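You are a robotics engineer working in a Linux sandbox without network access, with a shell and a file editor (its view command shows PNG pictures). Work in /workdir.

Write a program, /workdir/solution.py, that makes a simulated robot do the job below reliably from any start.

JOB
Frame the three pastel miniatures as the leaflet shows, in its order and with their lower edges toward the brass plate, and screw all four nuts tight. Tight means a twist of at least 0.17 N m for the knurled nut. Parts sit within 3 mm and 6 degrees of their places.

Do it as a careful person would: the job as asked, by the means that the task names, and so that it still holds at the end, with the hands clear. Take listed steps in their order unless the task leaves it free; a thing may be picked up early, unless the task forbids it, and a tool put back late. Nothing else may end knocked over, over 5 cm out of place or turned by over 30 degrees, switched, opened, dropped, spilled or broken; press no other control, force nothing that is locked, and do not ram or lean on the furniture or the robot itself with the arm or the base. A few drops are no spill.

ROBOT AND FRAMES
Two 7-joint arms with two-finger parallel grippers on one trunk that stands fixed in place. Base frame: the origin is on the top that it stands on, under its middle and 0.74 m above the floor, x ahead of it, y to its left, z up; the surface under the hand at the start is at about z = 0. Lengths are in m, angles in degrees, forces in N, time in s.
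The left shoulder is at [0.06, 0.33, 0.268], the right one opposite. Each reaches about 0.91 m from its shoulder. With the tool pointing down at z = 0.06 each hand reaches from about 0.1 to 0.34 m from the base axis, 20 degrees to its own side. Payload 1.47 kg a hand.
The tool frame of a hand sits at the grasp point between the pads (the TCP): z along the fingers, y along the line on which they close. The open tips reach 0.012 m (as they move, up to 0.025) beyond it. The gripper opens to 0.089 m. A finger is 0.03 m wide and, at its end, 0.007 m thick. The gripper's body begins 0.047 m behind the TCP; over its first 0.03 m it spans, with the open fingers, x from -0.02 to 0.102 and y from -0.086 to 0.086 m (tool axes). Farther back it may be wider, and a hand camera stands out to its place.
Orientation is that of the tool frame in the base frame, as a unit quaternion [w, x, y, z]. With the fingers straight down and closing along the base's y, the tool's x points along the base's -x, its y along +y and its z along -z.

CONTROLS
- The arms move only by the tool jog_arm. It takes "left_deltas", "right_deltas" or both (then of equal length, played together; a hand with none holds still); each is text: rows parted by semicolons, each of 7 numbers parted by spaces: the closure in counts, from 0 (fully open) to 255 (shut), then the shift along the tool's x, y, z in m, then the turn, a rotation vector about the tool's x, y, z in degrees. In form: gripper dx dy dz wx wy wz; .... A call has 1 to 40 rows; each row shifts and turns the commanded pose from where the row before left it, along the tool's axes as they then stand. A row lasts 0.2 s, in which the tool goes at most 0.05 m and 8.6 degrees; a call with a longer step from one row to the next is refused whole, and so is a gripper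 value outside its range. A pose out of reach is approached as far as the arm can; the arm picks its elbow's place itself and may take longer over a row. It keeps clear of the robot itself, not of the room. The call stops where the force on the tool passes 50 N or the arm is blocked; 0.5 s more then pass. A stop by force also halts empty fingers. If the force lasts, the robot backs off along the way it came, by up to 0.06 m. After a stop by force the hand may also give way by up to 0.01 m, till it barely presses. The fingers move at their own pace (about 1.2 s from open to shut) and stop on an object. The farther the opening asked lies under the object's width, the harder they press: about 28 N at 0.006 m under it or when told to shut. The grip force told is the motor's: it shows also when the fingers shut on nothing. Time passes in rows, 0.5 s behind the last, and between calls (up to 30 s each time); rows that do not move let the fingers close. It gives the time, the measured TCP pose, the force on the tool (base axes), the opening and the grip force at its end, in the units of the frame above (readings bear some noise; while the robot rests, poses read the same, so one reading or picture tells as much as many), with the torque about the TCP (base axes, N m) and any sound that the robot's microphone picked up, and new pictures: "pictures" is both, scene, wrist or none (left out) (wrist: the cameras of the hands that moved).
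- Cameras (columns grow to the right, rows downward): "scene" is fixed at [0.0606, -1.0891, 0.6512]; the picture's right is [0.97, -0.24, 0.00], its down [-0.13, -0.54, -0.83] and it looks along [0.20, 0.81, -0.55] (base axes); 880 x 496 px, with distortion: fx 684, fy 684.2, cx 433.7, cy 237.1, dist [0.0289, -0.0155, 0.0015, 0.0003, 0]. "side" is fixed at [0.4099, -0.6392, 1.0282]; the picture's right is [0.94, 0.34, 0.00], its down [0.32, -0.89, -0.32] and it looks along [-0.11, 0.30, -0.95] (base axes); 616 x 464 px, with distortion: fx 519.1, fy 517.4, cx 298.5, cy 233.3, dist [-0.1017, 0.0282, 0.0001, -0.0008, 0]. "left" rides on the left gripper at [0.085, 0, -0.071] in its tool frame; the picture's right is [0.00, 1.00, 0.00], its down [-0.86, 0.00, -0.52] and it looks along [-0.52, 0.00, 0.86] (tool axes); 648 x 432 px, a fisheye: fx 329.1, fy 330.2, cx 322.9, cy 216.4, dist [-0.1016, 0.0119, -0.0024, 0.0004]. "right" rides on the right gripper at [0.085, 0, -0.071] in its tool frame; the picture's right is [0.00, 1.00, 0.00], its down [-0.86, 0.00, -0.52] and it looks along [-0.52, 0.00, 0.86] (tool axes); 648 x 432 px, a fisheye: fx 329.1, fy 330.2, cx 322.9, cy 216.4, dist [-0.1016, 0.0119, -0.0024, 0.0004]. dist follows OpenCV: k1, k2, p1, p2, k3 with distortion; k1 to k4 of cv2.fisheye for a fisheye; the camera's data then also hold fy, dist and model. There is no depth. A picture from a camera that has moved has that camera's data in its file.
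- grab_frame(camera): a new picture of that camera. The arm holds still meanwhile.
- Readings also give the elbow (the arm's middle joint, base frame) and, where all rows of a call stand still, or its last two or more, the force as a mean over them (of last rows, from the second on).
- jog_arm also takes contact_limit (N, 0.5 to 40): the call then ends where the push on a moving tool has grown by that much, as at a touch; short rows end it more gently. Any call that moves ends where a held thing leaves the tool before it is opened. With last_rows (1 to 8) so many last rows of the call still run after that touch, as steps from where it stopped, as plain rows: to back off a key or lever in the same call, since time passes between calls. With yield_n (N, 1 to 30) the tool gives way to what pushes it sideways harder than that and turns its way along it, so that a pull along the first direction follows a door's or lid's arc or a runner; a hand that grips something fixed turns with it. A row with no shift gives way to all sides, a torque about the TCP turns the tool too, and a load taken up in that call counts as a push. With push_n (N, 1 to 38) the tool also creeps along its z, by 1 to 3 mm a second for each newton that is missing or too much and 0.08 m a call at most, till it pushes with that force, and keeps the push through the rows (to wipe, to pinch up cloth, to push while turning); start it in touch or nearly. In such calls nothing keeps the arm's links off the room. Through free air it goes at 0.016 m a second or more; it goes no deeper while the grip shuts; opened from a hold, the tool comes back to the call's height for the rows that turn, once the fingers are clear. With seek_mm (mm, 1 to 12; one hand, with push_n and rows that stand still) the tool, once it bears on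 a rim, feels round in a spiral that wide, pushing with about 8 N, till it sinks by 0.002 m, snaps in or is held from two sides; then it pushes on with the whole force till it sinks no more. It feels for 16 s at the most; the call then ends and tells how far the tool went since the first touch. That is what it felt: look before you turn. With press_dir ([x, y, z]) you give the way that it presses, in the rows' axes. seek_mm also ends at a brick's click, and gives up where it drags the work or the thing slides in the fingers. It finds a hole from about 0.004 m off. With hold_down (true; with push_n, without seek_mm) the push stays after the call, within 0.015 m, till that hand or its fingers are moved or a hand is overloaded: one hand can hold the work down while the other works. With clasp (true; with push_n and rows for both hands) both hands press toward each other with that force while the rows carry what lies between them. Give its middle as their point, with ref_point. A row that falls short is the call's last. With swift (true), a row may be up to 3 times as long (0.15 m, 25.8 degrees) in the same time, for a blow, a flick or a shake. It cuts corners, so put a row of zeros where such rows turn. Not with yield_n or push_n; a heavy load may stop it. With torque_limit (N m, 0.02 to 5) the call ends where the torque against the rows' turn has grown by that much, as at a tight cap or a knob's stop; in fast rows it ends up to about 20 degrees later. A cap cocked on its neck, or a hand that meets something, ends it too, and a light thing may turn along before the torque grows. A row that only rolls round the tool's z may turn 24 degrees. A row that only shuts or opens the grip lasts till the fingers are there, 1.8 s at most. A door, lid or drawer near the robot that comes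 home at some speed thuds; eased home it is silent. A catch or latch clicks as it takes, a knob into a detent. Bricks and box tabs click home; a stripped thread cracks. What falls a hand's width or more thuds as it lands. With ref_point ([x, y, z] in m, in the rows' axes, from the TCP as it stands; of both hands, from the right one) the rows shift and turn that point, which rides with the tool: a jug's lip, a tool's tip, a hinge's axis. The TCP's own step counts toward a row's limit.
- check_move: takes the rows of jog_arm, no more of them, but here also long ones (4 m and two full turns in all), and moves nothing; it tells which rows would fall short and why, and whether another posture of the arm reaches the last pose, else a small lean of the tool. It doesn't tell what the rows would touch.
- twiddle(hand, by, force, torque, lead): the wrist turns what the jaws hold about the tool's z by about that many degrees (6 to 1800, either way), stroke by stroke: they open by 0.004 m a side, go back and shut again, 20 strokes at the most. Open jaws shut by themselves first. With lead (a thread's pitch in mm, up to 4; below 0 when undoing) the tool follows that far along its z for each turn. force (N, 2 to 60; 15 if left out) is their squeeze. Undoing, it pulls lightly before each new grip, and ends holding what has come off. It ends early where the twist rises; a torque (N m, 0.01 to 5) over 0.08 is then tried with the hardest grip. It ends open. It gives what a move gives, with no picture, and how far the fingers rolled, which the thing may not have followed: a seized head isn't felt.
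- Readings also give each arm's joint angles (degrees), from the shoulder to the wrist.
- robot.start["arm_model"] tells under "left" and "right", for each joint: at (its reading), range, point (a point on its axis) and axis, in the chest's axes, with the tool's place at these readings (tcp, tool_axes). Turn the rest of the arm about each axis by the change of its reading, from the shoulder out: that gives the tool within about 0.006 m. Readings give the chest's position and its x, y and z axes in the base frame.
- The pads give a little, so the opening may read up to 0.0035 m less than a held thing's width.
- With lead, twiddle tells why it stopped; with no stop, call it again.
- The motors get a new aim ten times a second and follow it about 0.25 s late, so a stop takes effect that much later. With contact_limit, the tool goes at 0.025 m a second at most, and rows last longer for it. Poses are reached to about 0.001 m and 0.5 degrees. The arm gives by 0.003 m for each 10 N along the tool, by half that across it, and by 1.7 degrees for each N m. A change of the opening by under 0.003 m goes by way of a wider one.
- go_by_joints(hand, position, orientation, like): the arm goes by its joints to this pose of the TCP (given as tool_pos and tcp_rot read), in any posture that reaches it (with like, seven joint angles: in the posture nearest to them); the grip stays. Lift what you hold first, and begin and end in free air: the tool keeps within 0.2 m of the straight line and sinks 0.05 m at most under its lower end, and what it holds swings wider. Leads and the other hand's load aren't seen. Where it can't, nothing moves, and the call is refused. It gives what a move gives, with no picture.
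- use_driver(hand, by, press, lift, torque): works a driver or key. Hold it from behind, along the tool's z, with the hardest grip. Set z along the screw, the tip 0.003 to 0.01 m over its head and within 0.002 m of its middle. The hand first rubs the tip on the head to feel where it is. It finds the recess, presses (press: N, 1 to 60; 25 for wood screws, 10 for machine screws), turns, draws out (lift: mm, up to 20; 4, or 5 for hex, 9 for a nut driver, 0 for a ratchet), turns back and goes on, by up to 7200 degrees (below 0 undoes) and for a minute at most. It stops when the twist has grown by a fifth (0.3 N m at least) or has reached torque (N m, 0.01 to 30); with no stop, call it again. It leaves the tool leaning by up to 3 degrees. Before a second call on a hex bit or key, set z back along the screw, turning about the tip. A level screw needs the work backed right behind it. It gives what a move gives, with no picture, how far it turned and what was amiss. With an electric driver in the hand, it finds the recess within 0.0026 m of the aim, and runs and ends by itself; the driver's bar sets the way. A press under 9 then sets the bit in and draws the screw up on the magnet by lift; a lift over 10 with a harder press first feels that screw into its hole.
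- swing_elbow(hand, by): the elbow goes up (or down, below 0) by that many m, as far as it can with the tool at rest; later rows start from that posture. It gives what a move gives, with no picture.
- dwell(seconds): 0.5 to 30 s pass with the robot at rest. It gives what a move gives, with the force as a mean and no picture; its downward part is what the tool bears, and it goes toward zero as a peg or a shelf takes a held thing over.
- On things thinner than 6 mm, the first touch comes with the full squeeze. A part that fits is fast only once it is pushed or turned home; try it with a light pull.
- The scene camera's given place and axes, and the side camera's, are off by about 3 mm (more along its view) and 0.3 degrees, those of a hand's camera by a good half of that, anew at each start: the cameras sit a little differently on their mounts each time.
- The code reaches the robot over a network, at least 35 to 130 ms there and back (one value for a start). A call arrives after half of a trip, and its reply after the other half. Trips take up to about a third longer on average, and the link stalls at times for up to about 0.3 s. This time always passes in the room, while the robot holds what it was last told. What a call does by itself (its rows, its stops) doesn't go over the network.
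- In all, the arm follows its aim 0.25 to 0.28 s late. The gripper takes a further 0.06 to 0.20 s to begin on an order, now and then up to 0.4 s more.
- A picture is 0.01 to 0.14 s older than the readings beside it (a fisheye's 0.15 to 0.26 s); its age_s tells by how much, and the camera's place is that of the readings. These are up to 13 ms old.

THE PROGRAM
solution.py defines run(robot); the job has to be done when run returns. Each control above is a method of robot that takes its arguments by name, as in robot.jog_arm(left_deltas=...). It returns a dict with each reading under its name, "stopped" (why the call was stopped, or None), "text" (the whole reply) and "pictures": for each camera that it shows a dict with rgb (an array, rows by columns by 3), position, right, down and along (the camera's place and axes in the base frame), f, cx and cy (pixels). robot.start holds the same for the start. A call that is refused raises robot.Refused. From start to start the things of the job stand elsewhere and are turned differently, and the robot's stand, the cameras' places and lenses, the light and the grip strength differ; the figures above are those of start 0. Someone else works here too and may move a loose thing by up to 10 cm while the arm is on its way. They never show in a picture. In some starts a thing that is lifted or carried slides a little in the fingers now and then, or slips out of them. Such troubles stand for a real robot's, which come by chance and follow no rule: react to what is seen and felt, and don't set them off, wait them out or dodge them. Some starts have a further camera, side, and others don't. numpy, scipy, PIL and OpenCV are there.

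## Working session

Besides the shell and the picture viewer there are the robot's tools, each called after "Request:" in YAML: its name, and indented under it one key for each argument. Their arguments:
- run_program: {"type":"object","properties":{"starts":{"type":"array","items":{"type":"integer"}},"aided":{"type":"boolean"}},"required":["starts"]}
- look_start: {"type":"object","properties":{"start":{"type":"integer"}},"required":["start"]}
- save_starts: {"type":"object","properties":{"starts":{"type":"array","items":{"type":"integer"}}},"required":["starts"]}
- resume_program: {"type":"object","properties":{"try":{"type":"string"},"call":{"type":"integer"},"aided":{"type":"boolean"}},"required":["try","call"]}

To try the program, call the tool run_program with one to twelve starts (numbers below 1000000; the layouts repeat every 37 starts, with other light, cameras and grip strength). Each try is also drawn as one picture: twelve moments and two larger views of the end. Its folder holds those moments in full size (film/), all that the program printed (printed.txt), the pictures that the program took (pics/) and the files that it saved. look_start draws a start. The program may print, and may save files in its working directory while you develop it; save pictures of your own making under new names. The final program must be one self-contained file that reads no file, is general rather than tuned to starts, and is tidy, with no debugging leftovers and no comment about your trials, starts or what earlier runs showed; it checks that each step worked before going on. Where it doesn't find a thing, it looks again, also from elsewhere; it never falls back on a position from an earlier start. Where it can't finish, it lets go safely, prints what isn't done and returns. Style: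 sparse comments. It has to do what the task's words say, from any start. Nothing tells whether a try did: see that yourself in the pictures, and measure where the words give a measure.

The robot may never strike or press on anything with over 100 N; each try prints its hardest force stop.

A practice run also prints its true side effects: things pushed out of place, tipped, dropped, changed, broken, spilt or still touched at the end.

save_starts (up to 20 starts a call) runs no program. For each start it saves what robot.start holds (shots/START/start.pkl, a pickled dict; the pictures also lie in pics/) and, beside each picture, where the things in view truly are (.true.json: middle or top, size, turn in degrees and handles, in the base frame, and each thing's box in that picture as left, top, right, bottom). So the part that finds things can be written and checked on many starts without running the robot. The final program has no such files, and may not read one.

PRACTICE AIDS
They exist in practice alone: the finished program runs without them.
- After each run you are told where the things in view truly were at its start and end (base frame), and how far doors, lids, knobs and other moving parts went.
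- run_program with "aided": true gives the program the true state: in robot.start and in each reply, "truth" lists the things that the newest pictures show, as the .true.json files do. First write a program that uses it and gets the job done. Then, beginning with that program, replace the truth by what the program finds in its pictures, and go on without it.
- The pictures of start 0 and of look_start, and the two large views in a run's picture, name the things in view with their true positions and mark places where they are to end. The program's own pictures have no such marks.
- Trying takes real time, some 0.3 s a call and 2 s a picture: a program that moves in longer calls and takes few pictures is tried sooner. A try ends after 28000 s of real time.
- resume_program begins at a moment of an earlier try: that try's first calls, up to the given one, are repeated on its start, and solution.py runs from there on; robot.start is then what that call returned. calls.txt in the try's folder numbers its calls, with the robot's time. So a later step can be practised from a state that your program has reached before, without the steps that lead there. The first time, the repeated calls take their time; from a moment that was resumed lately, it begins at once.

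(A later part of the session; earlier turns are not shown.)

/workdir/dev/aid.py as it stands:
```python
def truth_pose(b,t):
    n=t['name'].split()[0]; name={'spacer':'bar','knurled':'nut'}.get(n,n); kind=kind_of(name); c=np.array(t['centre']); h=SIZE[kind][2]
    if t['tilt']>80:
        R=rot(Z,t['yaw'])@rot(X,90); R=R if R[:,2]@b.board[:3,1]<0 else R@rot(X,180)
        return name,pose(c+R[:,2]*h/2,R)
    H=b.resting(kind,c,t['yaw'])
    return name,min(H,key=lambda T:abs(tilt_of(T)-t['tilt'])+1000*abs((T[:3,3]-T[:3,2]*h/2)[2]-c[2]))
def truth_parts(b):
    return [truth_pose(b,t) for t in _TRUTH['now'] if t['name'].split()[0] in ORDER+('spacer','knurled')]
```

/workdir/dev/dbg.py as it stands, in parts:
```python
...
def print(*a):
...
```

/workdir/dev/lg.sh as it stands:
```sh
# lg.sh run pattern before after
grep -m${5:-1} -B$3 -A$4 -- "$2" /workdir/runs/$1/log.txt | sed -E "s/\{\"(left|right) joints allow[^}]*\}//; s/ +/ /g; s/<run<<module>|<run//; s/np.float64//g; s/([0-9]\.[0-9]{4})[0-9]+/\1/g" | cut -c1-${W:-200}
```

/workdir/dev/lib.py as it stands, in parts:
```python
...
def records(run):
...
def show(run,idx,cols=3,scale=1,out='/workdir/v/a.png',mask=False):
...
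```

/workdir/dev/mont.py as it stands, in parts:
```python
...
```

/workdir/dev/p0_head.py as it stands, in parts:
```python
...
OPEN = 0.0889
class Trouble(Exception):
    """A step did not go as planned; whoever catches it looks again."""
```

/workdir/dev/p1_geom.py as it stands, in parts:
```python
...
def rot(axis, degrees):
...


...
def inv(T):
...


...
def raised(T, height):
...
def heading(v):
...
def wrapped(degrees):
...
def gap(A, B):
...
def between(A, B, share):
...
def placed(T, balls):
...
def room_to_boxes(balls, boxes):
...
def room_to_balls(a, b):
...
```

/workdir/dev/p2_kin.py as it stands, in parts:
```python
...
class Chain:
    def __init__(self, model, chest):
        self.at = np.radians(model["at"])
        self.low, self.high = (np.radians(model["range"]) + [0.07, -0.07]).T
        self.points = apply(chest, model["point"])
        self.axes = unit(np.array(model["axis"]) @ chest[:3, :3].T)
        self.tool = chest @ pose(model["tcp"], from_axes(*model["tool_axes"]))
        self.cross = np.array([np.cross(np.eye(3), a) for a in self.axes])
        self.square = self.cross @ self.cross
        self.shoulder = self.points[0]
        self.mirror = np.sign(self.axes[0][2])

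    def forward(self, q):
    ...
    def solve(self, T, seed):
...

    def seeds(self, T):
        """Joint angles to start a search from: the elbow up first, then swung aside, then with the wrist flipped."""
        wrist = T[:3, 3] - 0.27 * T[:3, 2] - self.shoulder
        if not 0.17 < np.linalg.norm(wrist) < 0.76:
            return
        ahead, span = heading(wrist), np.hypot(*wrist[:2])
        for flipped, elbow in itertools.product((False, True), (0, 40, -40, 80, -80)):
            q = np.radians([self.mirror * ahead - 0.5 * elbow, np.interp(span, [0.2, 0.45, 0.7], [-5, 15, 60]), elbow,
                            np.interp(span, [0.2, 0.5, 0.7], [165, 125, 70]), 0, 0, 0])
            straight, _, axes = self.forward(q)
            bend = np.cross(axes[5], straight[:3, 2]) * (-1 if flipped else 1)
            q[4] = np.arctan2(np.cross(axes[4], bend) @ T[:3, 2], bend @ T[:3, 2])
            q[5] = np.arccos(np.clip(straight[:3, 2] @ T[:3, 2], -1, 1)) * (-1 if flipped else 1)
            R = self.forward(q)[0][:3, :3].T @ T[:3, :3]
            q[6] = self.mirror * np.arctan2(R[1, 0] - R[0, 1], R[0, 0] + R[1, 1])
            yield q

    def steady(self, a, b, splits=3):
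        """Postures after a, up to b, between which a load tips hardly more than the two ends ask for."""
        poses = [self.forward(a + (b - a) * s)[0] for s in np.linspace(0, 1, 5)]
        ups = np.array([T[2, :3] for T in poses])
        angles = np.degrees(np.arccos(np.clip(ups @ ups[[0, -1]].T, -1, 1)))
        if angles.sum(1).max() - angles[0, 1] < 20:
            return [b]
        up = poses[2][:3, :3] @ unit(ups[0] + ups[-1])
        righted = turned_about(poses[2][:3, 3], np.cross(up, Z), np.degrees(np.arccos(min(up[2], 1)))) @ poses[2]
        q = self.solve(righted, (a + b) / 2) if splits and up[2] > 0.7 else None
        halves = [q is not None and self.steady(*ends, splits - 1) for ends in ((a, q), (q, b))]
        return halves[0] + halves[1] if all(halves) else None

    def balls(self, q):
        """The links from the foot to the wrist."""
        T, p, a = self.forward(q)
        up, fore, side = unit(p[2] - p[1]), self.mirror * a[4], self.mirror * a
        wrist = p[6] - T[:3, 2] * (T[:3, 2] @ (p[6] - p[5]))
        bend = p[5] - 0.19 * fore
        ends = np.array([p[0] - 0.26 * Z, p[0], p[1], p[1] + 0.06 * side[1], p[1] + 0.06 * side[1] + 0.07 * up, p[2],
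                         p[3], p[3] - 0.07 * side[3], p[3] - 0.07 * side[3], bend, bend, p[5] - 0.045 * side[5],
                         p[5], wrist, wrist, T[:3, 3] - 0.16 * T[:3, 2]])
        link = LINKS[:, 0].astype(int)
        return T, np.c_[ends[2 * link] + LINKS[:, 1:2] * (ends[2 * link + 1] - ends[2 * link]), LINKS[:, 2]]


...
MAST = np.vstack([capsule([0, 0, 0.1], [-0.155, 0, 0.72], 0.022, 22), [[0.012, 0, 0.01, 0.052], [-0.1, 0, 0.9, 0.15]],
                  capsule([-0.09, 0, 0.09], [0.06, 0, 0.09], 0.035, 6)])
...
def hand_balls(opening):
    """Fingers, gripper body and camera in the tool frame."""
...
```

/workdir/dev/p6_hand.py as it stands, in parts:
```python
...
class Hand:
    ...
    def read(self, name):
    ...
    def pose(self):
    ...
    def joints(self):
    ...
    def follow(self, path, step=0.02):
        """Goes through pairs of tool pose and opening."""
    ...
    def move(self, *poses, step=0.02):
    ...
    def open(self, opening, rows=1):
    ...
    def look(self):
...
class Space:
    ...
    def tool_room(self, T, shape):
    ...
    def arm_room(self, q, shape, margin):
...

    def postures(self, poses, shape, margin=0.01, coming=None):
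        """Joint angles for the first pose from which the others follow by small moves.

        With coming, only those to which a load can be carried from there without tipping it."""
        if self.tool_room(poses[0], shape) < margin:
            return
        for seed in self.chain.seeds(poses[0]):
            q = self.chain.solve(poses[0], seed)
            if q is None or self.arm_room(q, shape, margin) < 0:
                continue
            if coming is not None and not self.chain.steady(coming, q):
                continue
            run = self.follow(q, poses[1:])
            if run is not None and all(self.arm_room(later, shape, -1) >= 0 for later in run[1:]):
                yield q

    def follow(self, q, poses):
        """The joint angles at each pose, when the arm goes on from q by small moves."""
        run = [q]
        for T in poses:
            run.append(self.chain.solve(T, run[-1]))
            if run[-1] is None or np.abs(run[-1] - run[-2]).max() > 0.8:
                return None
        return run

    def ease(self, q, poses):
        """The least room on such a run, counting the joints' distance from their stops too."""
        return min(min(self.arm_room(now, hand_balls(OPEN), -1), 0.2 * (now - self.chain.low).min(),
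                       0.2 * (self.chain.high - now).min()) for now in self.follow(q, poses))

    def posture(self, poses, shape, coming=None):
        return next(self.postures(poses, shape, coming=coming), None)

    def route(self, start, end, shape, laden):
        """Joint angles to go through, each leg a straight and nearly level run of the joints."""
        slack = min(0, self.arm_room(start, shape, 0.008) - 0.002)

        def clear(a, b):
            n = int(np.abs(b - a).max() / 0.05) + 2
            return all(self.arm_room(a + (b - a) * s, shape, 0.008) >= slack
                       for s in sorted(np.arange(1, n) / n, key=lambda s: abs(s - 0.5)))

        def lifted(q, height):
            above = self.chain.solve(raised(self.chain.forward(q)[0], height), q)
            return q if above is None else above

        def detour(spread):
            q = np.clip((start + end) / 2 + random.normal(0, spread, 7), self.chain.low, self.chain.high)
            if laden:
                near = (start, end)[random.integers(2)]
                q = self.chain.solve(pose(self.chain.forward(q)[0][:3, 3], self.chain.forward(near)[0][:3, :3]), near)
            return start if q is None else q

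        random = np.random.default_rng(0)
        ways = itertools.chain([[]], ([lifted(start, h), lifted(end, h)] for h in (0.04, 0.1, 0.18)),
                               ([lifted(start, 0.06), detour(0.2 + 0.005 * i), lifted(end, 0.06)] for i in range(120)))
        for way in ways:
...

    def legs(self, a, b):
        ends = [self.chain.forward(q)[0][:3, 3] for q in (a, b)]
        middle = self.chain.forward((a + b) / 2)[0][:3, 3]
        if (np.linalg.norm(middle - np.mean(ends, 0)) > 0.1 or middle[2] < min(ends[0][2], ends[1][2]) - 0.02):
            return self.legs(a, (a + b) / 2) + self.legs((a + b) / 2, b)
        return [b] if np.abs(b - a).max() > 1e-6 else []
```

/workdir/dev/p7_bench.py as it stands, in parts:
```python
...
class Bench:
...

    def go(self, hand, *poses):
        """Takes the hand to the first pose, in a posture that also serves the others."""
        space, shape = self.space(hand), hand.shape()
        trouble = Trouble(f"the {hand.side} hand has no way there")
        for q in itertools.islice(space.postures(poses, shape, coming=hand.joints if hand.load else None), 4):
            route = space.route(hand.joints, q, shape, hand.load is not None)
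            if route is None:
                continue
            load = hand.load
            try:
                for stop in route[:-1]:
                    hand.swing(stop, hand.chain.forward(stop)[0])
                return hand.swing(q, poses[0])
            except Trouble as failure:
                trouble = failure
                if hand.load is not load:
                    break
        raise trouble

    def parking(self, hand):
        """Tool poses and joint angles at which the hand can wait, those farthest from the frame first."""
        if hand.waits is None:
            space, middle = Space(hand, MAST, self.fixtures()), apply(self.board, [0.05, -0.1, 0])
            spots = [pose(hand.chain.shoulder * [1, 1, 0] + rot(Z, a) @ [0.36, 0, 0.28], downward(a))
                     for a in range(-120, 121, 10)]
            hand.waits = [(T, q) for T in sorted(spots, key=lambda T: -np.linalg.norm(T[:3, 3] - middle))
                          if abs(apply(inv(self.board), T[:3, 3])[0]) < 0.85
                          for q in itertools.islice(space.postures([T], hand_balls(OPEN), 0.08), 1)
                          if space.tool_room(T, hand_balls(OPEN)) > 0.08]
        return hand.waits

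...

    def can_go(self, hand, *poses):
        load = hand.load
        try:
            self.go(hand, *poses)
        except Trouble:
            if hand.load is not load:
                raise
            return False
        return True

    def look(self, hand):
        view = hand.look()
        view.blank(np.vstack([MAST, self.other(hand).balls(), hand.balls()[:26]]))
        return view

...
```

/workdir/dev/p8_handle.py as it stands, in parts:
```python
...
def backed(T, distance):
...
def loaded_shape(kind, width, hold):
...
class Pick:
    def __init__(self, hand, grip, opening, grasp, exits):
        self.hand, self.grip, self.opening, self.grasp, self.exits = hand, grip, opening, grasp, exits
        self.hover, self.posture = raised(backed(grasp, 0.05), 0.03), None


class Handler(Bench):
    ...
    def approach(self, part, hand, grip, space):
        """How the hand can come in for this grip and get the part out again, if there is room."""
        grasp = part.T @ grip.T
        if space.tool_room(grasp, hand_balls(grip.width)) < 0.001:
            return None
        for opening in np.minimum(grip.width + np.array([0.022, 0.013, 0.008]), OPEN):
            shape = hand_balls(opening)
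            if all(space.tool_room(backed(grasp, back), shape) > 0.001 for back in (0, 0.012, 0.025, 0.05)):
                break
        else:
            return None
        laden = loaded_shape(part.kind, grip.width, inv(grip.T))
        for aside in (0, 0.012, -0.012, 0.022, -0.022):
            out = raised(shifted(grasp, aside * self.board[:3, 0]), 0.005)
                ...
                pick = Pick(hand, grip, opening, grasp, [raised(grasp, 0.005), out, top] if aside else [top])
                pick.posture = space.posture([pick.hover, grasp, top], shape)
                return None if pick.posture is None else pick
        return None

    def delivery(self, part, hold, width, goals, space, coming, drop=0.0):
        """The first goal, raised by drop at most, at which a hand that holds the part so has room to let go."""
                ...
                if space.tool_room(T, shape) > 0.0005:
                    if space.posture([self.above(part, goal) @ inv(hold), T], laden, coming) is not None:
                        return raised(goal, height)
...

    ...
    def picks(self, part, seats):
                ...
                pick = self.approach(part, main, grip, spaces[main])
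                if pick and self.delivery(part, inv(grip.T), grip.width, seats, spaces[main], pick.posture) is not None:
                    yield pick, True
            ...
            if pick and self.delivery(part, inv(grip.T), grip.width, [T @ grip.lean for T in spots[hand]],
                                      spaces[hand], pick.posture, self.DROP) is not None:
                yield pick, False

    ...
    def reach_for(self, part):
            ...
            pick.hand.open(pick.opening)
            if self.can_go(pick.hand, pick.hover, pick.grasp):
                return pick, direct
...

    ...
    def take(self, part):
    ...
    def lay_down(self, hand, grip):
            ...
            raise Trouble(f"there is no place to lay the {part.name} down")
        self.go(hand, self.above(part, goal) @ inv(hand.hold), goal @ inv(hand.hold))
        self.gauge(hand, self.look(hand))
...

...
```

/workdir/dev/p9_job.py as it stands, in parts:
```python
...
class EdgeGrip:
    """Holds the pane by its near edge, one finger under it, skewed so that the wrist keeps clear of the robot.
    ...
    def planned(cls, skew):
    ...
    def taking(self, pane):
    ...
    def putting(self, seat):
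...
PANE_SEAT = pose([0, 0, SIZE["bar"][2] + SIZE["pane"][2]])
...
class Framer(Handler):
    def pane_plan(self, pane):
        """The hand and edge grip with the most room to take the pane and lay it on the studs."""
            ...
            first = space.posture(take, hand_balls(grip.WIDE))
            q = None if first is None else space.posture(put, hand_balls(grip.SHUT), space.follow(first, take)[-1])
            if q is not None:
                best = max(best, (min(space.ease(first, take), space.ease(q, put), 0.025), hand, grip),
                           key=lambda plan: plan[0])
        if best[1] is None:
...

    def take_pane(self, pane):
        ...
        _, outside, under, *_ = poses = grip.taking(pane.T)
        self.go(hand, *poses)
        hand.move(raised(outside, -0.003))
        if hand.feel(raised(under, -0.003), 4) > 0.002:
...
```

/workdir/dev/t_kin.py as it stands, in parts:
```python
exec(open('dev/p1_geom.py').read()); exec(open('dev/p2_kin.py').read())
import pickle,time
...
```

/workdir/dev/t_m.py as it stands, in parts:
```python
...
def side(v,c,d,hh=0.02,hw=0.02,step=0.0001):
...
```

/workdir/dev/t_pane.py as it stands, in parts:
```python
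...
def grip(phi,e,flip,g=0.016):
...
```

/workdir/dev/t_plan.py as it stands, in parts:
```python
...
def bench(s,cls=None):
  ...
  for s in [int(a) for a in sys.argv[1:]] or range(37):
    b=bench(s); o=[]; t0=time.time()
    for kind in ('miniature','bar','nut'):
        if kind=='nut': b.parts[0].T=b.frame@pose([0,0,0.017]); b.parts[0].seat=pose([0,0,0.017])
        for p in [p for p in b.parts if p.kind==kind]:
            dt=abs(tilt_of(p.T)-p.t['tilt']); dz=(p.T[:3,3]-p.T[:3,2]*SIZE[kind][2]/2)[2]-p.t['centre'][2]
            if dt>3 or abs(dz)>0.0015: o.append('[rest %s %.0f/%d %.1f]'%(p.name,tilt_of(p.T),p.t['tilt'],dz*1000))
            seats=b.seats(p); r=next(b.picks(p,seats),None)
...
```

```bash
cd /workdir && cat > /tmp/a.py <<'E'
exec(open('/workdir/dev/lib.py').read())
for run in ('010_start0','010_start1','010_start4'):
    R=records(run); print(run,[(r['n'],r['side'],r['tag'][:22],r['load']) for r in R[-11:]])
R=records('010_start1'); n=len(R)
show('010_start1',range(n-9,n),3,0.8)
E
python3 /tmp/a.py
```

```text
010_start0 [(48, 'right', 'look<run<<module>', None), (49, 'left', 'look<look_at<run<<modu', None), (50, 'left', 'look<look_at<run<<modu', None), (51, 'left', 'look<look_at<run<<modu', None), (52, 'left', 'look<run<<module>', 'pane'), (53, 'right', 'look<look_at<run<<modu', None), (54, 'right', 'look<look_at<run<<modu', None), (55, 'right', 'look<look_at<run<<modu', None), (56, 'right', 'look<look_at<run<<modu', None), (57, 'right', 'look<look_at<run<<modu', None), (58, 'right', 'look<look_at<run<<modu', None)]
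010_start1 [(44, 'left', 'look<take<run<<module>', None), (45, 'left', 'look<look_at<run<<modu', None), (46, 'left', 'look<look_at<run<<modu', None), (47, 'left', 'look<look_at<run<<modu', None), (48, 'left', 'look<run<<module>', 'pane'), (49, 'right', 'look<look_at<run<<modu', None), (50, 'right', 'look<look_at<run<<modu', None), (51, 'right', 'look<look_at<run<<modu', None), (52, 'right', 'look<look_at<run<<modu', None), (53, 'right', 'look<look_at<run<<modu', None), (54, 'right', 'look<look_at<run<<modu', None)]
010_start4 [(44, 'right', 'look<take<run<<module>', None), (45, 'right', 'look<take<run<<module>', None), (46, 'right', 'look<take<run<<module>', None), (47, 'right', 'look<take<run<<module>', None), (48, 'right', 'look<take<run<<module>', None), (49, 'right', 'look<line_up<insert<ru', 'bar'), (50, 'right', 'look<line_up<insert<ru', 'bar'), (51, 'right', 'look<run<<module>', None), (52, 'left', 'look<look_at<run<<modu', None), (53, 'left', 'look<look_at<run<<modu', None), (54, 'left', 'look<look_at<run<<modu', None)]
```

View /workdir/v/a.png

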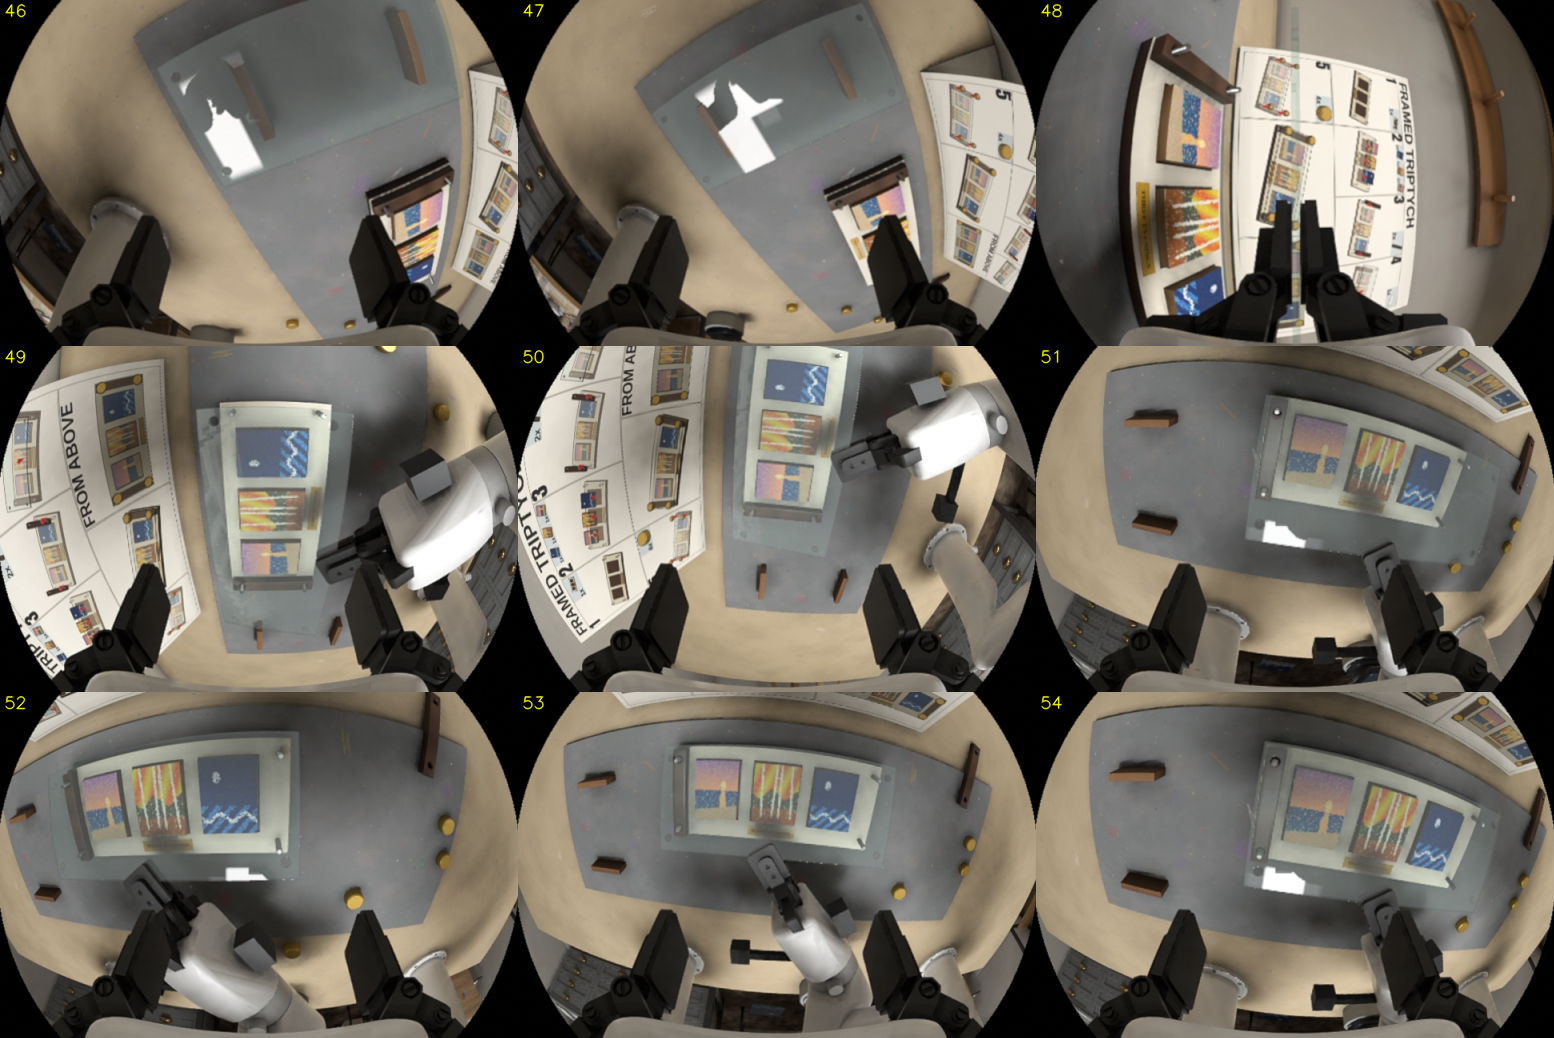

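```bash
cd /workdir/dev && python3 - <<'E'
import re
s=open('p2_kin.py').read()
a=s.index('    def seeds(self, T):'); b=s.index('    def balls(self, q):')
s=s[:a]+'''    def seeds(self, T):
        """Joint angles to start a search from: the elbow up first, then swung aside."""
        wrist = T[:3, 3] - 0.27 * T[:3, 2] - self.shoulder
        if not 0.15 < np.linalg.norm(wrist) < 0.76:
            return
        ahead, span = heading(wrist), np.hypot(*wrist[:2])
        for elbow in (0, 40, -40, 80, -80):
            q = np.radians([self.mirror * ahead - 0.5 * elbow, np.interp(span, [0.2, 0.45, 0.7], [-5, 15, 60]), elbow,
                            np.interp(span, [0.2, 0.5, 0.7], [165, 125, 70]), 0, 0, 0])
            straight, _, axes = self.forward(q)
            bend = np.cross(axes[5], straight[:3, 2])
            q[4] = np.arctan2(np.cross(axes[4], bend) @ T[:3, 2], bend @ T[:3, 2])
            q[5] = np.arccos(np.clip(straight[:3, 2] @ T[:3, 2], -1, 1))
            R = self.forward(q)[0][:3, :3].T @ T[:3, :3]
            q[6] = self.mirror * np.arctan2(R[1, 0] - R[0, 1], R[0, 0] + R[1, 1])
            yield q

    def arcs(self, A, B):
        """Runs of tool poses from A to B that swing round the shoulder and turn mainly about the vertical."""
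        foot, turn = self.shoulder * [1, 1, 0], Rotation.from_matrix(B[:3, :3] @ A[:3, :3].T).as_quat()
        ends = np.array([[np.hypot(*p[:2]), heading(p), p[2]] for p in (A[:3, 3] - foot, B[:3, 3] - foot)])
        swing = ends[1, 1] - ends[0, 1]
        twisted = wrapped(2 * np.degrees(np.arctan2(turn[2], turn[3])) - swing)
        for (wider, higher), roll in itertools.product(((0, 0), (0, 0.05), (0.08, 0.03), (-0.08, 0.05), (0, 0.12)),
                                                       (twisted, twisted - np.copysign(360, twisted))):
            n = int(max(abs(swing + roll) / 14, abs(roll) / 14, abs(swing) / 6, gap(A, B)[0] / 0.035, 6))
            tipping = pose(R=rot(Z, -swing - roll) @ B[:3, :3])
            run = []
            for share in np.arange(1, n) / n:
                span, bearing, z = (ends[0] + share * (ends[1] - ends[0])
                                    + np.array([wider, 0, higher]) * min(1, 4 * share, 4 - 4 * share))
                run.append(pose(foot + rot(Z, bearing) @ [span, 0, z],
                                rot(Z, share * (swing + roll)) @ between(A, tipping, share)[:3, :3]))
            yield run + [B]

'''+s[b:]
s=s.replace("[0.07, -0.07]","[0.05, -0.05]")
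open('p2_kin.py','w').write(s)

s=open('p6_hand.py').read()
a=s.index('    def postures(self, poses'); b=s.index('    def legs(self')
s=s[:a]+'''    def follow(self, q, poses):
        """The joint angles at each pose, when the arm goes on from q by small moves."""
        run = [q]
        for T in poses:
            run.append(self.chain.solve(T, run[-1]))
            if run[-1] is None or np.abs(run[-1] - run[-2]).max() > 0.8:
                return None
        return run

    def serves(self, q, poses, shape):
        run = self.follow(q, poses)
        return run is not None and all(self.arm_room(later, shape, -1) >= 0 for later in run[1:])

    def postures(self, poses, shape, margin=0.01):
        """Joint angles for the first pose from which the others follow by small moves."""
        if self.tool_room(poses[0], shape) >= margin:
            for seed in self.chain.seeds(poses[0]):
                q = self.chain.solve(poses[0], seed)
                if q is not None and self.arm_room(q, shape, margin) >= 0 and self.serves(q, poses[1:], shape):
                    yield q

    def posture(self, poses, shape):
        return next(self.postures(poses, shape), None)

    def ease(self, q, poses):
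        """The least room on such a run, counting the joints' distance from their stops too."""
        return min(min(self.arm_room(now, hand_balls(OPEN), -1), 0.2 * (now - self.chain.low).min(),
                       0.2 * (self.chain.high - now).min()) for now in self.follow(q, poses))

    def carry(self, q, start, poses, shape):
        """A run of tool poses that takes a load from start to the first pose, and the joint angles at its end."""
        if self.posture(poses, shape) is not None:
            slack = min(0, self.arm_room(q, shape, 0.008) - 0.002)
            for path in self.chain.arcs(start, poses[0]):
                run = self.follow(q, path)
                if (run and self.serves(run[-1], poses[1:], shape)
                        and all(self.arm_room(now, shape, 0.008) >= slack for now in run[1:])):
                    return path, run[-1]
        return None

    def route(self, start, end, shape):
        """Joint angles to go through, each leg a straight and nearly level run of the joints."""
        slack = min(0, self.arm_room(start, shape, 0.008) - 0.002)

        def clear(a, b):
            n = int(np.abs(b - a).max() / 0.05) + 2
            return all(self.arm_room(a + (b - a) * s, shape, 0.008) >= slack
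                       for s in sorted(np.arange(1, n) / n, key=lambda s: abs(s - 0.5)))

        def lifted(q, height):
            above = self.chain.solve(raised(self.chain.forward(q)[0], height), q)
            return q if above is None else above

        def detour(spread):
            return np.clip((start + end) / 2 + random.normal(0, spread, 7), self.chain.low, self.chain.high)

        random = np.random.default_rng(0)
        ways = itertools.chain([[]], ([lifted(start, h), lifted(end, h)] for h in (0.04, 0.1, 0.18)),
                               ([lifted(start, 0.06), detour(0.2 + 0.005 * i), lifted(end, 0.06)] for i in range(120)))
        for way in ways:
            stops = [start, *way, end]
            if all(clear(a, b) for a, b in zip(stops, stops[1:])):
                return [q for a, b in zip(stops, stops[1:]) for q in self.legs(a, b)]
        return None

'''+s[b:]
open('p6_hand.py','w').write(s)

s=open('p7_bench.py').read()
a=s.index('    def go(self, hand'); b=s.index('    def parking(self')
s=s[:a]+'''    def go(self, hand, *poses):
        """Takes the empty hand to the first pose, in a posture that also serves the others; tells if it got there."""
        space, shape = self.space(hand), hand.shape()
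        for q in itertools.islice(space.postures(poses, shape), 4):
            route = space.route(hand.joints, q, shape)
            try:
                if route is not None:
                    for stop in route[:-1]:
                        hand.swing(stop, hand.chain.forward(stop)[0])
                    hand.swing(q, poses[0])
                    return True
            except Trouble:
                continue
        return False

    def carry(self, hand, *poses):
        found = self.space(hand).carry(hand.joints, hand.aim, poses, hand.shape())
        if found is None:
            raise Trouble(f"there is no way to carry the {hand.load.name}")
        hand.move(*found[0], step=0.025)

'''+s[b:]
a=s.index('    def can_go(self'); b=s.index('    def look(self, hand)')
s=s[:a]+s[b:]
s=s.replace('self.can_go(','self.go(')
open('p7_bench.py','w').write(s)

s=open('p8_handle.py').read()
s=s.replace('self.can_go(','self.go(')
s=s.replace("self.go(hand, self.above(part, goal)","self.carry(hand, self.above(part, goal)")
s=s.replace('''        self.hover, self.posture = raised(backed(grasp, 0.05), 0.03), None''','''        self.hover, self.first, self.last = raised(backed(grasp, 0.05), 0.03), None, None''')
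s=s.replace('''                pick.posture = space.posture([pick.hover, grasp, top], shape)
                return None if pick.posture is None else pick
''','''                pick.first = space.posture([pick.hover, grasp, top], shape)
                if pick.first is not None:
                    pick.last = space.follow(pick.first, [grasp, top])[-1]
                    return pick
                break
''')
s=s.replace("def delivery(self, part, hold, width, goals, space, coming, drop=0.0):","def delivery(self, part, hold, width, goals, space, q, drop=0.0):")
s=s.replace("if space.posture([self.above(part, goal) @ inv(hold), T], laden, coming) is not None:","if space.carry(q, space.chain.forward(q)[0], [self.above(part, goal) @ inv(hold), T], laden):")
s=s.replace("spaces[main], pick.posture)","spaces[main], pick.last)").replace("spaces[hand], pick.posture,","spaces[hand], pick.last,")
s=s.replace("self.go(pick.hand, pick.hover, pick.grasp)","self.go(pick.hand, pick.hover, pick.grasp, pick.exits[-1])")
open('p8_handle.py','w').write(s)

s=open('p9_job.py').read()
s=s.replace('''            q = None if first is None else space.posture(put, hand_balls(grip.SHUT), space.follow(first, take)[-1])
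            if q is not None:
                best = max(best, (min(space.ease(first, take), space.ease(q, put), 0.025), hand, grip),
''','''            found = first is not None and space.carry(space.follow(first, take)[-1], take[-1], put,
                                                      loaded_shape("pane", grip.SHUT, inv(grip.T)))
            if found:
                best = max(best, (min(space.ease(first, take), space.ease(found[1], put), 0.025), hand, grip),
''')
s=s.replace('''        self.go(hand, *poses)
''','''        if not self.go(hand, *poses):
            raise Trouble("the hand has no way to the pane")
''')
open('p9_job.py','w').write(s)
s=open('t_plan.py').read()
s=s.replace("b=bench(s); o=[]","b=bench(s,Framer); o=[]")
s=s.replace("        if kind=='nut': b.parts[0].T=","""        if kind=='nut':
            try: h,g=b.pane_plan(b.parts[0]); o.append('pane:%s%d'%(h.side[0],g.skew))
            except Trouble: o.append('pane:NONE')
        if kind=='nut': b.parts[0].T=""")
open('t_plan.py','w').write(s)
E
cd /workdir; (python3 dev/t_plan.py $(seq 0 18) > /tmp/p1.txt 2>&1 &) ; python3 dev/t_plan.py $(seq 19 36) > /tmp/p2.txt 2>&1; sleep 15; cat /tmp/p1.txt /tmp/p2.txt
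```

```text
0 3.7s [40, -120] sun:r2.5 pane:l20 nut:rS1.7
1 1.9s [120, -120] pane:l0
2 8.6s [40, -120] sun:r2.7 pane:l20 nut:rS1.7
3 2.2s [120, -120] bir:l0.5x pane:l0
4 3.2s [40, -120] sun:r1.7 bir:r1.7 bar:r1.7 pane:NONE [rest nut 31/34 0.7] nut:rS1.5
5 1.5s [-70, -120] bir:r1.3 bar:r1.7 pane:r20
6 2.3s [120, -120] pane:l0 [rest nut 33/36 0.9] nut:lS0.5
7 3.2s [120, -120] bir:r1.7 pane:l20
8 3.1s [40, -120] bir:rS3.3 pane:l35
9 6.3s [40, -120] bar:lS2.8 pane:l20 nut:rS1.7
10 3.4s [120, -120] pane:l20 [rest nut 35/40 0.1] nut:rS3.7
11 4.3s [120, -120] bir:l1.4x moo:l2.2x pane:l0 nut:lS6.3
12 3.3s [-70, -120] bar:r1.7 pane:r20 [rest nut 37/42 0.3] nut:rS3.7
13 5.7s [40, -120] bir:r2.6 moo:r0.5x pane:l20 nut:lS1.7
14 4.3s [120, -120] sun:r1.3 moo:rS3.5 pane:l20
15 4.0s [40, -120] bir:r1.7 moo:r1.7 pane:l20 [rest nut 37/42 0.3] nut:lS2.5
16 4.8s [40, -120] moo:r1.7 pane:l20 nut:rS1.8
17 5.6s [120, -120] pane:l20 nut:rS2.5 nut:rS1.7
18 6.1s [40, -120] pane:l20 nut:rS1.7 nut:rS1.5
19 2.5s [120, -120] pane:l0 nut:lS1.7
20 6.4s [40, -120] sun:rS3.5 moo:r0.5x pane:l20 [rest nut 31/34 0.7] nut:rS0.5
21 3.1s [40, -120] sun:r2.5 moo:r1.4 pane:l20
22 8.1s [40, -120] pane:l20 nut:lS1.7
23 1.5s [-70, -120] pane:r20 nut:rS0.5
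24 1.8s [120, -120] moo:l1.3 pane:l0
25 2.7s [40, -120] sun:r1.8 bir:r0.5x pane:l20
26 5.3s [-70, -120] sun:r1.3x bar:r1.4 pane:r0 nut:rS1.7
27 3.3s [-70, -120] pane:r20 nut:rS0.5 nut:rS4.8
28 4.7s [-70, -120] bar:r1.4 bar:r1.4 pane:r20 nut:rS1.7
29 8.2s [40, -120] moo:lS3.5 pane:l20 nut:rS1.7
30 5.7s [40, -120] bir:r1.3 moo:r1.7 pane:l20 nut:rS1.7 nut:rS1.7
31 4.0s [-70, -120] bar:r1.4 pane:r0 nut:rS1.7
32 1.7s [120, -120] sun:l1.7 pane:l0
33 1.4s [120, -40] moo:l0.5x pane:l-20
34 9.6s [120, -120] moo:r1.8 pane:l20 nut:rS1.7
35 2.4s [30, -120] sun:r1.7 pane:r35
36 7.9s [40, -120] sun:r2.7 moo:r2.5 pane:l20 nut:rS1.8
```

```bash
cd /workdir && cat > /tmp/a.py <<'E'
__name__='x'
exec(open('/workdir/dev/t_plan.py').read())
for s in (4,0,35,7,1,33,5,26):
    b=bench(s,Framer); pane=b.parts[0]; b.parts=b.parts[:1]; seat=b.frame@PANE_SEAT
    for hand in b.hands:
        o=[]
        for skew in (0,10,20,35,45,55,-10,-20,-35,-45):
            grip, space = EdgeGrip.planned(skew), b.space(hand, pane, alone=True)
            take, put = grip.taking(pane.T), grip.putting(seat)
            first = space.posture(take, hand_balls(grip.WIDE)); sh=loaded_shape("pane", grip.SHUT, inv(grip.T))
            q=space.posture(put,sh)
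            found = first is not None and space.carry(space.follow(first, take)[-1], take[-1], put,sh)
            o.append('%d:%s%s%s'%(skew,'t' if first is not None else '-','p' if q is not None else '-', 'c%.0f/%.0f'%(1000*space.ease(first,take),1000*space.ease(found[1],put)) if found else '-'))
        print(s,hand.side,' '.join(o))
E
python3 /tmp/a.py
```

```text
4 left 0:t-- 10:t-- 20:--- 35:-p- 45:--- 55:t-- -10:t-- -20:t-- -35:--- -45:---
4 right 0:t-- 10:t-- 20:--- 35:-p- 45:--- 55:--- -10:t-- -20:t-- -35:t-- -45:---
0 left 0:t-- 10:tpc29/24 20:tpc39/29 35:tpc35/24 45:tpc30/21 55:tpc25/14 -10:--- -20:--- -35:--- -45:---
0 right 0:t-- 10:t-- 20:tpc39/7 35:tpc35/24 45:-p- 55:tpc25/16 -10:t-- -20:t-- -35:t-- -45:---
35 left 0:--- 10:--- 20:tp- 35:tpc3/24 45:tpc0/21 55:tpc8/16 -10:--- -20:--- -35:--- -45:---
35 right 0:t-- 10:t-- 20:t-- 35:tpc21/17 45:-p- 55:-p- -10:t-- -20:t-- -35:t-- -45:-p-
7 left 0:tpc24/28 10:tpc29/31 20:tpc39/29 35:tpc35/24 45:tpc30/21 55:tpc25/0 -10:t-- -20:t-- -35:--- -45:---
7 right 0:t-- 10:tpc29/13 20:tpc39/28 35:tpc13/24 45:-p- 55:tpc25/16 -10:t-- -20:t-- -35:t-- -45:---
1 left 0:tpc24/20 10:tpc29/2 20:t-- 35:t-- 45:t-- 55:--- -10:tpc23/31 -20:tpc25/13 -35:tpc1/19 -45:-p-
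1 right 0:tp- 10:tp- 20:--- 35:t-- 45:t-- 55:t-- -10:tp- -20:tp- -35:tp- -45:-p-
33 left 0:t-- 10:t-- 20:t-- 35:t-- 45:--- 55:-p- -10:t-- -20:tpc25/7 -35:tpc1/24 -45:-p-
33 right 0:t-- 10:t-- 20:--- 35:t-- 45:--- 55:--- -10:-p- -20:-p- -35:-p- -45:-p-
5 left 0:--- 10:--- 20:--- 35:-p- 45:-p- 55:-p- -10:--- -20:--- -35:--- -45:---
5 right 0:tpc24/31 10:tpc29/31 20:tpc39/28 35:t-- 45:tpc30/9 55:tpc25/16 -10:tpc23/31 -20:tpc25/29 -35:tpc1/24 -45:-p-
26 left 0:--- 10:--- 20:--- 35:-p- 45:-p- 55:-p- -10:--- -20:--- -35:--- -45:---
26 right 0:tpc24/31 10:tpc29/31 20:tpc39/28 35:t-- 45:tpc30/9 55:tpc25/16 -10:tpc23/31 -20:tpc25/29 -35:tpc1/24 -45:-p-
```

```bash
cd /workdir && python3 - <<'E'
s=open('dev/p2_kin.py').read()
s=s.replace('''        for elbow in (0, 40, -40, 80, -80):''','''        for elbow, bent in itertools.product((0, 30, -30, 60, -60, 90, -90), (1, -1)):''')
s=s.replace("bend = np.cross(axes[5], straight[:3, 2])\n","bend = bent * np.cross(axes[5], straight[:3, 2])\n")
s=s.replace("            q[5] = np.arccos(","            if abs(q[4]) > 2.1:\n                continue\n            q[5] = bent * np.arccos(")
open('dev/p2_kin.py','w').write(s)
E
python3 /tmp/a.py; sh dev/lg.sh 010_start4 "pane held" 22 0 | cut -c1-160 | head -8;  sh dev/lg.sh 010_start0 "pane held" 22 0 | cut -c1-160 | grep go_
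```

```text
4 left 0:t-- 10:t-- 20:--- 35:-p- 45:--- 55:t-- -10:t-- -20:t-- -35:--- -45:---
4 right 0:t-- 10:t-- 20:--- 35:-p- 45:--- 55:--- -10:t-- -20:t-- -35:t-- -45:---
0 left 0:t-- 10:tpc29/24 20:tpc39/29 35:tpc35/24 45:tpc30/21 55:tpc25/14 -10:--- -20:--- -35:--- -45:---
0 right 0:t-- 10:t-- 20:tpc39/7 35:tpc29/24 45:-p- 55:tpc18/16 -10:t-- -20:t-- -35:t-- -45:---
35 left 0:--- 10:--- 20:tp- 35:tpc3/24 45:tpc0/21 55:tpc8/16 -10:--- -20:--- -35:--- -45:---
35 right 0:t-- 10:t-- 20:t-- 35:tpc23/18 45:-p- 55:-p- -10:t-- -20:t-- -35:t-- -45:-p-
7 left 0:tpc24/28 10:tpc29/31 20:tpc39/29 35:tpc35/24 45:tpc30/21 55:t-- -10:t-- -20:t-- -35:--- -45:---
7 right 0:t-- 10:tpc29/13 20:tpc39/29 35:tpc0/24 45:-p- 55:tpc25/16 -10:t-- -20:t-- -35:t-- -45:---
1 left 0:tpc24/20 10:tpc29/2 20:t-- 35:t-- 45:t-- 55:--- -10:tpc23/31 -20:tpc25/13 -35:tpc1/19 -45:-p-
1 right 0:tp- 10:tp- 20:t-- 35:t-- 45:t-- 55:t-- -10:tp- -20:tp- -35:tp- -45:-p-
33 left 0:t-- 10:t-- 20:t-- 35:t-- 45:--- 55:-p- -10:t-- -20:tpc25/7 -35:tpc1/24 -45:-p-
33 right 0:t-- 10:t-- 20:t-- 35:t-- 45:--- 55:--- -10:-p- -20:-p- -35:-p- -45:-p-
5 left 0:--- 10:--- 20:--- 35:-p- 45:-p- 55:-p- -10:--- -20:--- -35:--- -45:---
5 right 0:tpc24/31 10:tpc29/31 20:tpc39/28 35:t-- 45:tpc30/9 55:tpc25/16 -10:tpc23/31 -20:tpc25/29 -35:tpc1/24 -45:-p-
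26 left 0:--- 10:--- 20:--- 35:-p- 45:-p- 55:-p- -10:--- -20:--- -35:--- -45:---
26 right 0:tpc24/31 10:tpc29/31 20:tpc39/28 35:t-- 45:tpc30/9 55:tpc25/16 -10:tpc23/31 -20:tpc25/29 -35:tpc1/24 -45:-p-
 r jog #253 362s [ 0.3287 -0.1316 0.0544] o0.0231 F [-0.5, -0.3, 0.3] follow<open<let_go<insert
 r jog #254 364s [ 0.3286 -0.1317 0.1389] o0.0231 F [-0.4, -0.5, 0.5] follow<move<let_go<insert
inserted, short 0.0027
 view 51 r look
CHECKPOINT 256 bars done
 r go_ #257 367s [ 0.3252 -0.5667 0.2067] o0.0231 F [-0.5, -0.6, 0.3] [-42 -21 0 142 0 59 18] swing<go<can_go<<genexpr>
 r go_ #258 370s [-0.1206 -0.6417 0.2797] o0.0231 F [0.7, 0.0, 0.6] [-116 -23 -3 131 -1 72 1] swing<go<can_go<<genexpr>
 l go_ #259 372s [0.4534 0.2881 0.2214] o0.0887 F [0.3, 0.3, 0.0] [ 6 -14 0 132 0 61 48] swing<go<can_go<look_at
 r go_ #207 262s [ 0.2285 -0.6634 0.2086] o0.0228 F [0.0, 0.3, -0.3] [-64 -18 1 138 1 59 -4] swing<go<can_go<<genexpr>
 r go_ #208 265s [-0.1194 -0.6419 0.2804] o0.0228 F [0.5, 0.1, -0.2] [-116 -23 -3 131 -1 72 1] swing<go<can_go<<genexpr>
 l go_ #209 267s [0.4905 0.3202 0.2304] o0.0888 F [-0.7, -0.8, -0.3] [ 1 -7 0 125 0 63 47] swing<go<can_go<look_at
 l go_ #210 269s [0.423 0.0024 0.1623] o0.0888 F [0.0, 0.1, -0.9] [ 41 8 1 119 0 54 94] swing<go<can_go<look_at
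 l go_ #213 272s [0.2787 0.006 0.1626] o0.0888 F [-0.3, -0.1, -0.2] [ 54 -10 2 139 0 51 94] swing<go<can_go<look_at
 l go_ #216 276s [0.3628 0.0164 0.2301] o0.0888 F [-0.5, 0.8, 0.2] [ 48 -6 -2 124 0 63 92] swing<go<can_go<look_at
 l go_ #220 281s [0.389 0.108 0.1577] o0.0560 F [0.2, -0.2, 0.1] [ 5 16 0 125 52 87 124] swing<go<take_pane
```

```bash
cd /workdir && cat > /tmp/b.py <<'E'
__name__='x'
exec(open('/workdir/dev/t_plan.py').read())
def comps(sp,q,shape):
    T, links = sp.chain.balls(q); hand=placed(T,shape)
    return np.round(1000*np.array([room_to_boxes(links[7:], sp.boxes) - 0.015, room_to_boxes(hand, sp.boxes),room_to_balls(np.vstack([links[9:], hand]), MAST) - 0.012,room_to_balls(np.vstack([links[9:], hand]), sp.balls[len(MAST):]) - 0.012,room_to_balls(np.vstack([links[22:], hand]), links[:13]) - 0.012])).astype(int)
b=bench(4,Framer); pane=b.parts[0]; b.parts=b.parts[:1]; seat=b.frame@PANE_SEAT; hand=b.left
for skew in (20,28,35,45):
    grip, space = EdgeGrip.planned(skew), b.space(hand, pane, alone=True)
    for nm,poses,sh in (('take',grip.taking(pane.T),hand_balls(grip.WIDE)),('put',grip.putting(seat),loaded_shape("pane", grip.SHUT, inv(grip.T)))):
        print(skew,nm,'tool room',np.round([1000*space.tool_room(T,sh) for T in poses]),poses[1][:3,3],poses[1][:3,2])
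        for seed in list(hand.chain.seeds(poses[0]))[:5]:
            q=hand.chain.solve(poses[0],seed)
            if q is None: print('   no ik',np.round(np.degrees(seed))); continue
            run=space.follow(q,poses[1:])
            print('  ',np.round(np.degrees(q)),comps(space,q,sh),None if run is None else np.min([comps(space,r,sh) for r in run],0))
E
python3 /tmp/b.py;  sh dev/lg.sh 010_start4 "pane held" 0 0;  grep -B12 "pane held" runs/010_start4/log.txt | cut -c1-150 | grep go_
```

```text
20 take tool room [70. 19.  5. -3. 47.] [ 0.265 -0.057  0.078] [ 0.307  0.845 -0.438]
   [ 80.  42.  -1.  81. -30. 114.  62.] [140  70 117  -8 203] [ 39  -3  86  -8 199]
   [ 61.  46.  27.  79. -42. 122.  71.] [140  70 152  -6 199] [ 39  -3 111  -6 195]
   [ 99.  46. -28.  82. -18. 108.  51.] [140  70  62  -9 207] [ 39  -3  25  -9 203]
   [ 46.  56.  54.  77. -55. 133.  81.] [140  70 152  -4 196] [ 39  -3 111  -4 193]
   [114.  55. -52.  83.  -5. 105.  39.] [140  70   9  -9 209] [ 39  -3 -24  -9 204]
20 put tool room [ 18.   4. -17.  -9.] [ 0.268 -0.249  0.065] [ 0.919 -0.342 -0.195]
   [  91.   34.   -2.  113. -101.   68.   61.] [ 89  49  45  16 189] [ 29 -17  39  -4 187]
   [  95.   62.   -1.   86.   83.  -72. -118.] [ 27  49  15  16 189] [-33 -17   0  -4 186]
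   [  72.   36.   20.  113. -108.   78.   59.] [ 89  49  77  16 182] [ 29 -17  66  -4 181]
   [  82.   64.   18.   85.   71.  -83. -121.] [ 27  49  51  16 186] [-33 -17  38  -4 182]
   [110.  37. -25. 112. -94.  58.  63.] [ 89  49  11  16 195] [ 29 -17   4  -4 192]
28 take tool room [78. 22.  4. -4. 50.] [ 0.261 -0.058  0.078] [ 0.422  0.794 -0.438]
   [ 82.  38.  -1.  88. -34. 109.  60.] [147  78 112  -8 201] [ 38  -4  77  -8 197]
   [ 62.  42.  27.  86. -45. 117.  68.] [147  78 142  -8 196] [ 38  -4  93  -8 193]
   [103.  42. -28.  89. -23. 103.  50.] [147  78  63  -8 205] [ 38  -4  16  -8 200]
   [ 46.  53.  53.  84. -57. 129.  77.] [147  78 142  -8 194] [ 38  -4  93  -8 190]
   [119.  51. -52.  90.  -9.  99.  38.] [147  78  13  -8 207] [ 38  -4 -26  -8 202]
28 put tool room [ 23.   4. -21.  -9.] [ 0.268 -0.248  0.065] [ 0.864 -0.469 -0.184]
   [  90.   31.   -3.  118. -112.   64.   68.] [ 87  49  55  21 184] [ 27 -21  41   1 182]
   [  95.   57.   -1.   99.   72.  -70. -107.] [ 24  49  16  21 182] [-34 -21   3   1 177]
   [  70.   32.   19.  119. -117.   73.   64.] [ 87  49  62  21 177] [ 27 -21  39   1 175]
   [  80.   59.   17.   98.   62.  -80. -113.] [ 24  49  26  21 179] [-36 -21  13   1 174]
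   [ 109.   34.  -25.  118. -106.   55.   71.] [ 87  49  22  21 190] [ 27 -21  10   1 188]
35 take tool room [83. 22.  3. -6. 54.] [ 0.257 -0.058  0.078] [ 0.516  0.736 -0.438]
   [ 85.  35.  -1.  94. -37. 105.  58.] [153  83  94  -6 199] [ 35  -6  72  -6 194]
   [ 64.  38.  27.  92. -47. 113.  66.] [153  83 134  -8 194] [ 35  -6  75  -8 190]
   [106.  38. -28.  95. -27.  98.  49.] [153  83  52  -6 203] [ 35  -6  13  -6 198]
   [ 46.  49.  53.  90. -59. 125.  74.] [153  83 134 -10 191] [ 35  -6  75 -10 187]
   [123.  47. -51.  96. -14.  93.  38.] [153  83   3  -6 205] [ 35  -6 -30  -6 199]
35 put tool room [ 25.   4. -24.  -9.] [ 0.268 -0.248  0.065] [ 0.801 -0.574 -0.17 ]
   [  88.   29.   -3.  122. -122.   62.   73.] [ 84  49  39  23 179] [ 24 -24  15  12 178]
   [ 93.  54.  -1. 109.  60. -70. -98.] [ 23  49 -13  23 176] [-35 -24 -22  12 169]
   [  67.   30.   19.  123. -127.   69.   69.] [ 84  49  39  23 172] [ 24 -24  15  12 171]
   [  77.   56.   17.  107.   53.  -80. -107.] [ 21  49  -3  23 174] [-38 -24 -14  12 166]
   [110.  56. -21. 111.  67. -58. -90.] [ 28  49 -20  23 179] [-29 -24 -43  12 173]
45 take tool room [91. 22.  1. -8. 61.] [ 0.25  -0.058  0.078] [ 0.636  0.636 -0.438]
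   [ 88.  30.  -1. 103. -42.  99.  56.] [160  91  72  -1 194] [ 30  -8  47  -1 190]
   [ 66.  33.  26. 101. -50. 107.  63.] [160  91 108  -1 189] [ 30  -8  47  -1 186]
   [110.  32. -27. 104. -33.  92.  49.] [160  91  32   0 198] [ 30  -8   5   0 193]
   [ 47.  42.  52. 100. -61. 118.  70.] [160  91 113  -1 186] [ 30  -8  47  -1 182]
   [129.  41. -51. 105. -21.  86.  39.] [160  91 -14  -1 200] [ 30  -8 -57  -1 194]
45 put tool room [ 34.   4. -25.  -9.] [ 0.268 -0.247  0.065] [ 0.692 -0.707 -0.147]
   [ 88.  52.  -1. 118.  43. -73. -88.] [ 12  49 -24  32 170] [-46 -25 -55  29 158]
   [  63.   28.   19.  128. -141.   66.   76.] [ 81  49  15  32 164] [ 21 -25 -10  29 162]
   [  72.   54.   18.  116.   38.  -81. -100.] [  9  49 -25  32 168] [-43 -25 -56  29 152]
   [106.  54. -21. 120.  47. -64. -76.] [ 21  49 -24  32 172] [-35 -25 -43  29 161]
   [  44.   33.   38.  129. -145.   72.   69.] [ 81  49  15  32 152] [ 21 -25 -10  29 150]
CHECKPOINT 275 pane held
    l go_ #263 376s [0.1728 0.01   0.158 ] o0.0887 F [0.2, -0.2, -0.5] [ 68 -20   3 149   1  51  95]   swing<go<can_go<look_at
    l go_ #266 379s [0.2602 0.0156 0.2263] o0.0887 F [0.9, 0.0, -0.5] [ 60 -18  -2 136  -1  62  93]   swing<go<can_go<look_at
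    l go_ #270 384s [0.29   0.1086 0.1577] o0.0562 F [0.4, -0.2, -0.1] [ 12   0  -4 145  54  83 121]   swing<go<take_pane<run
```

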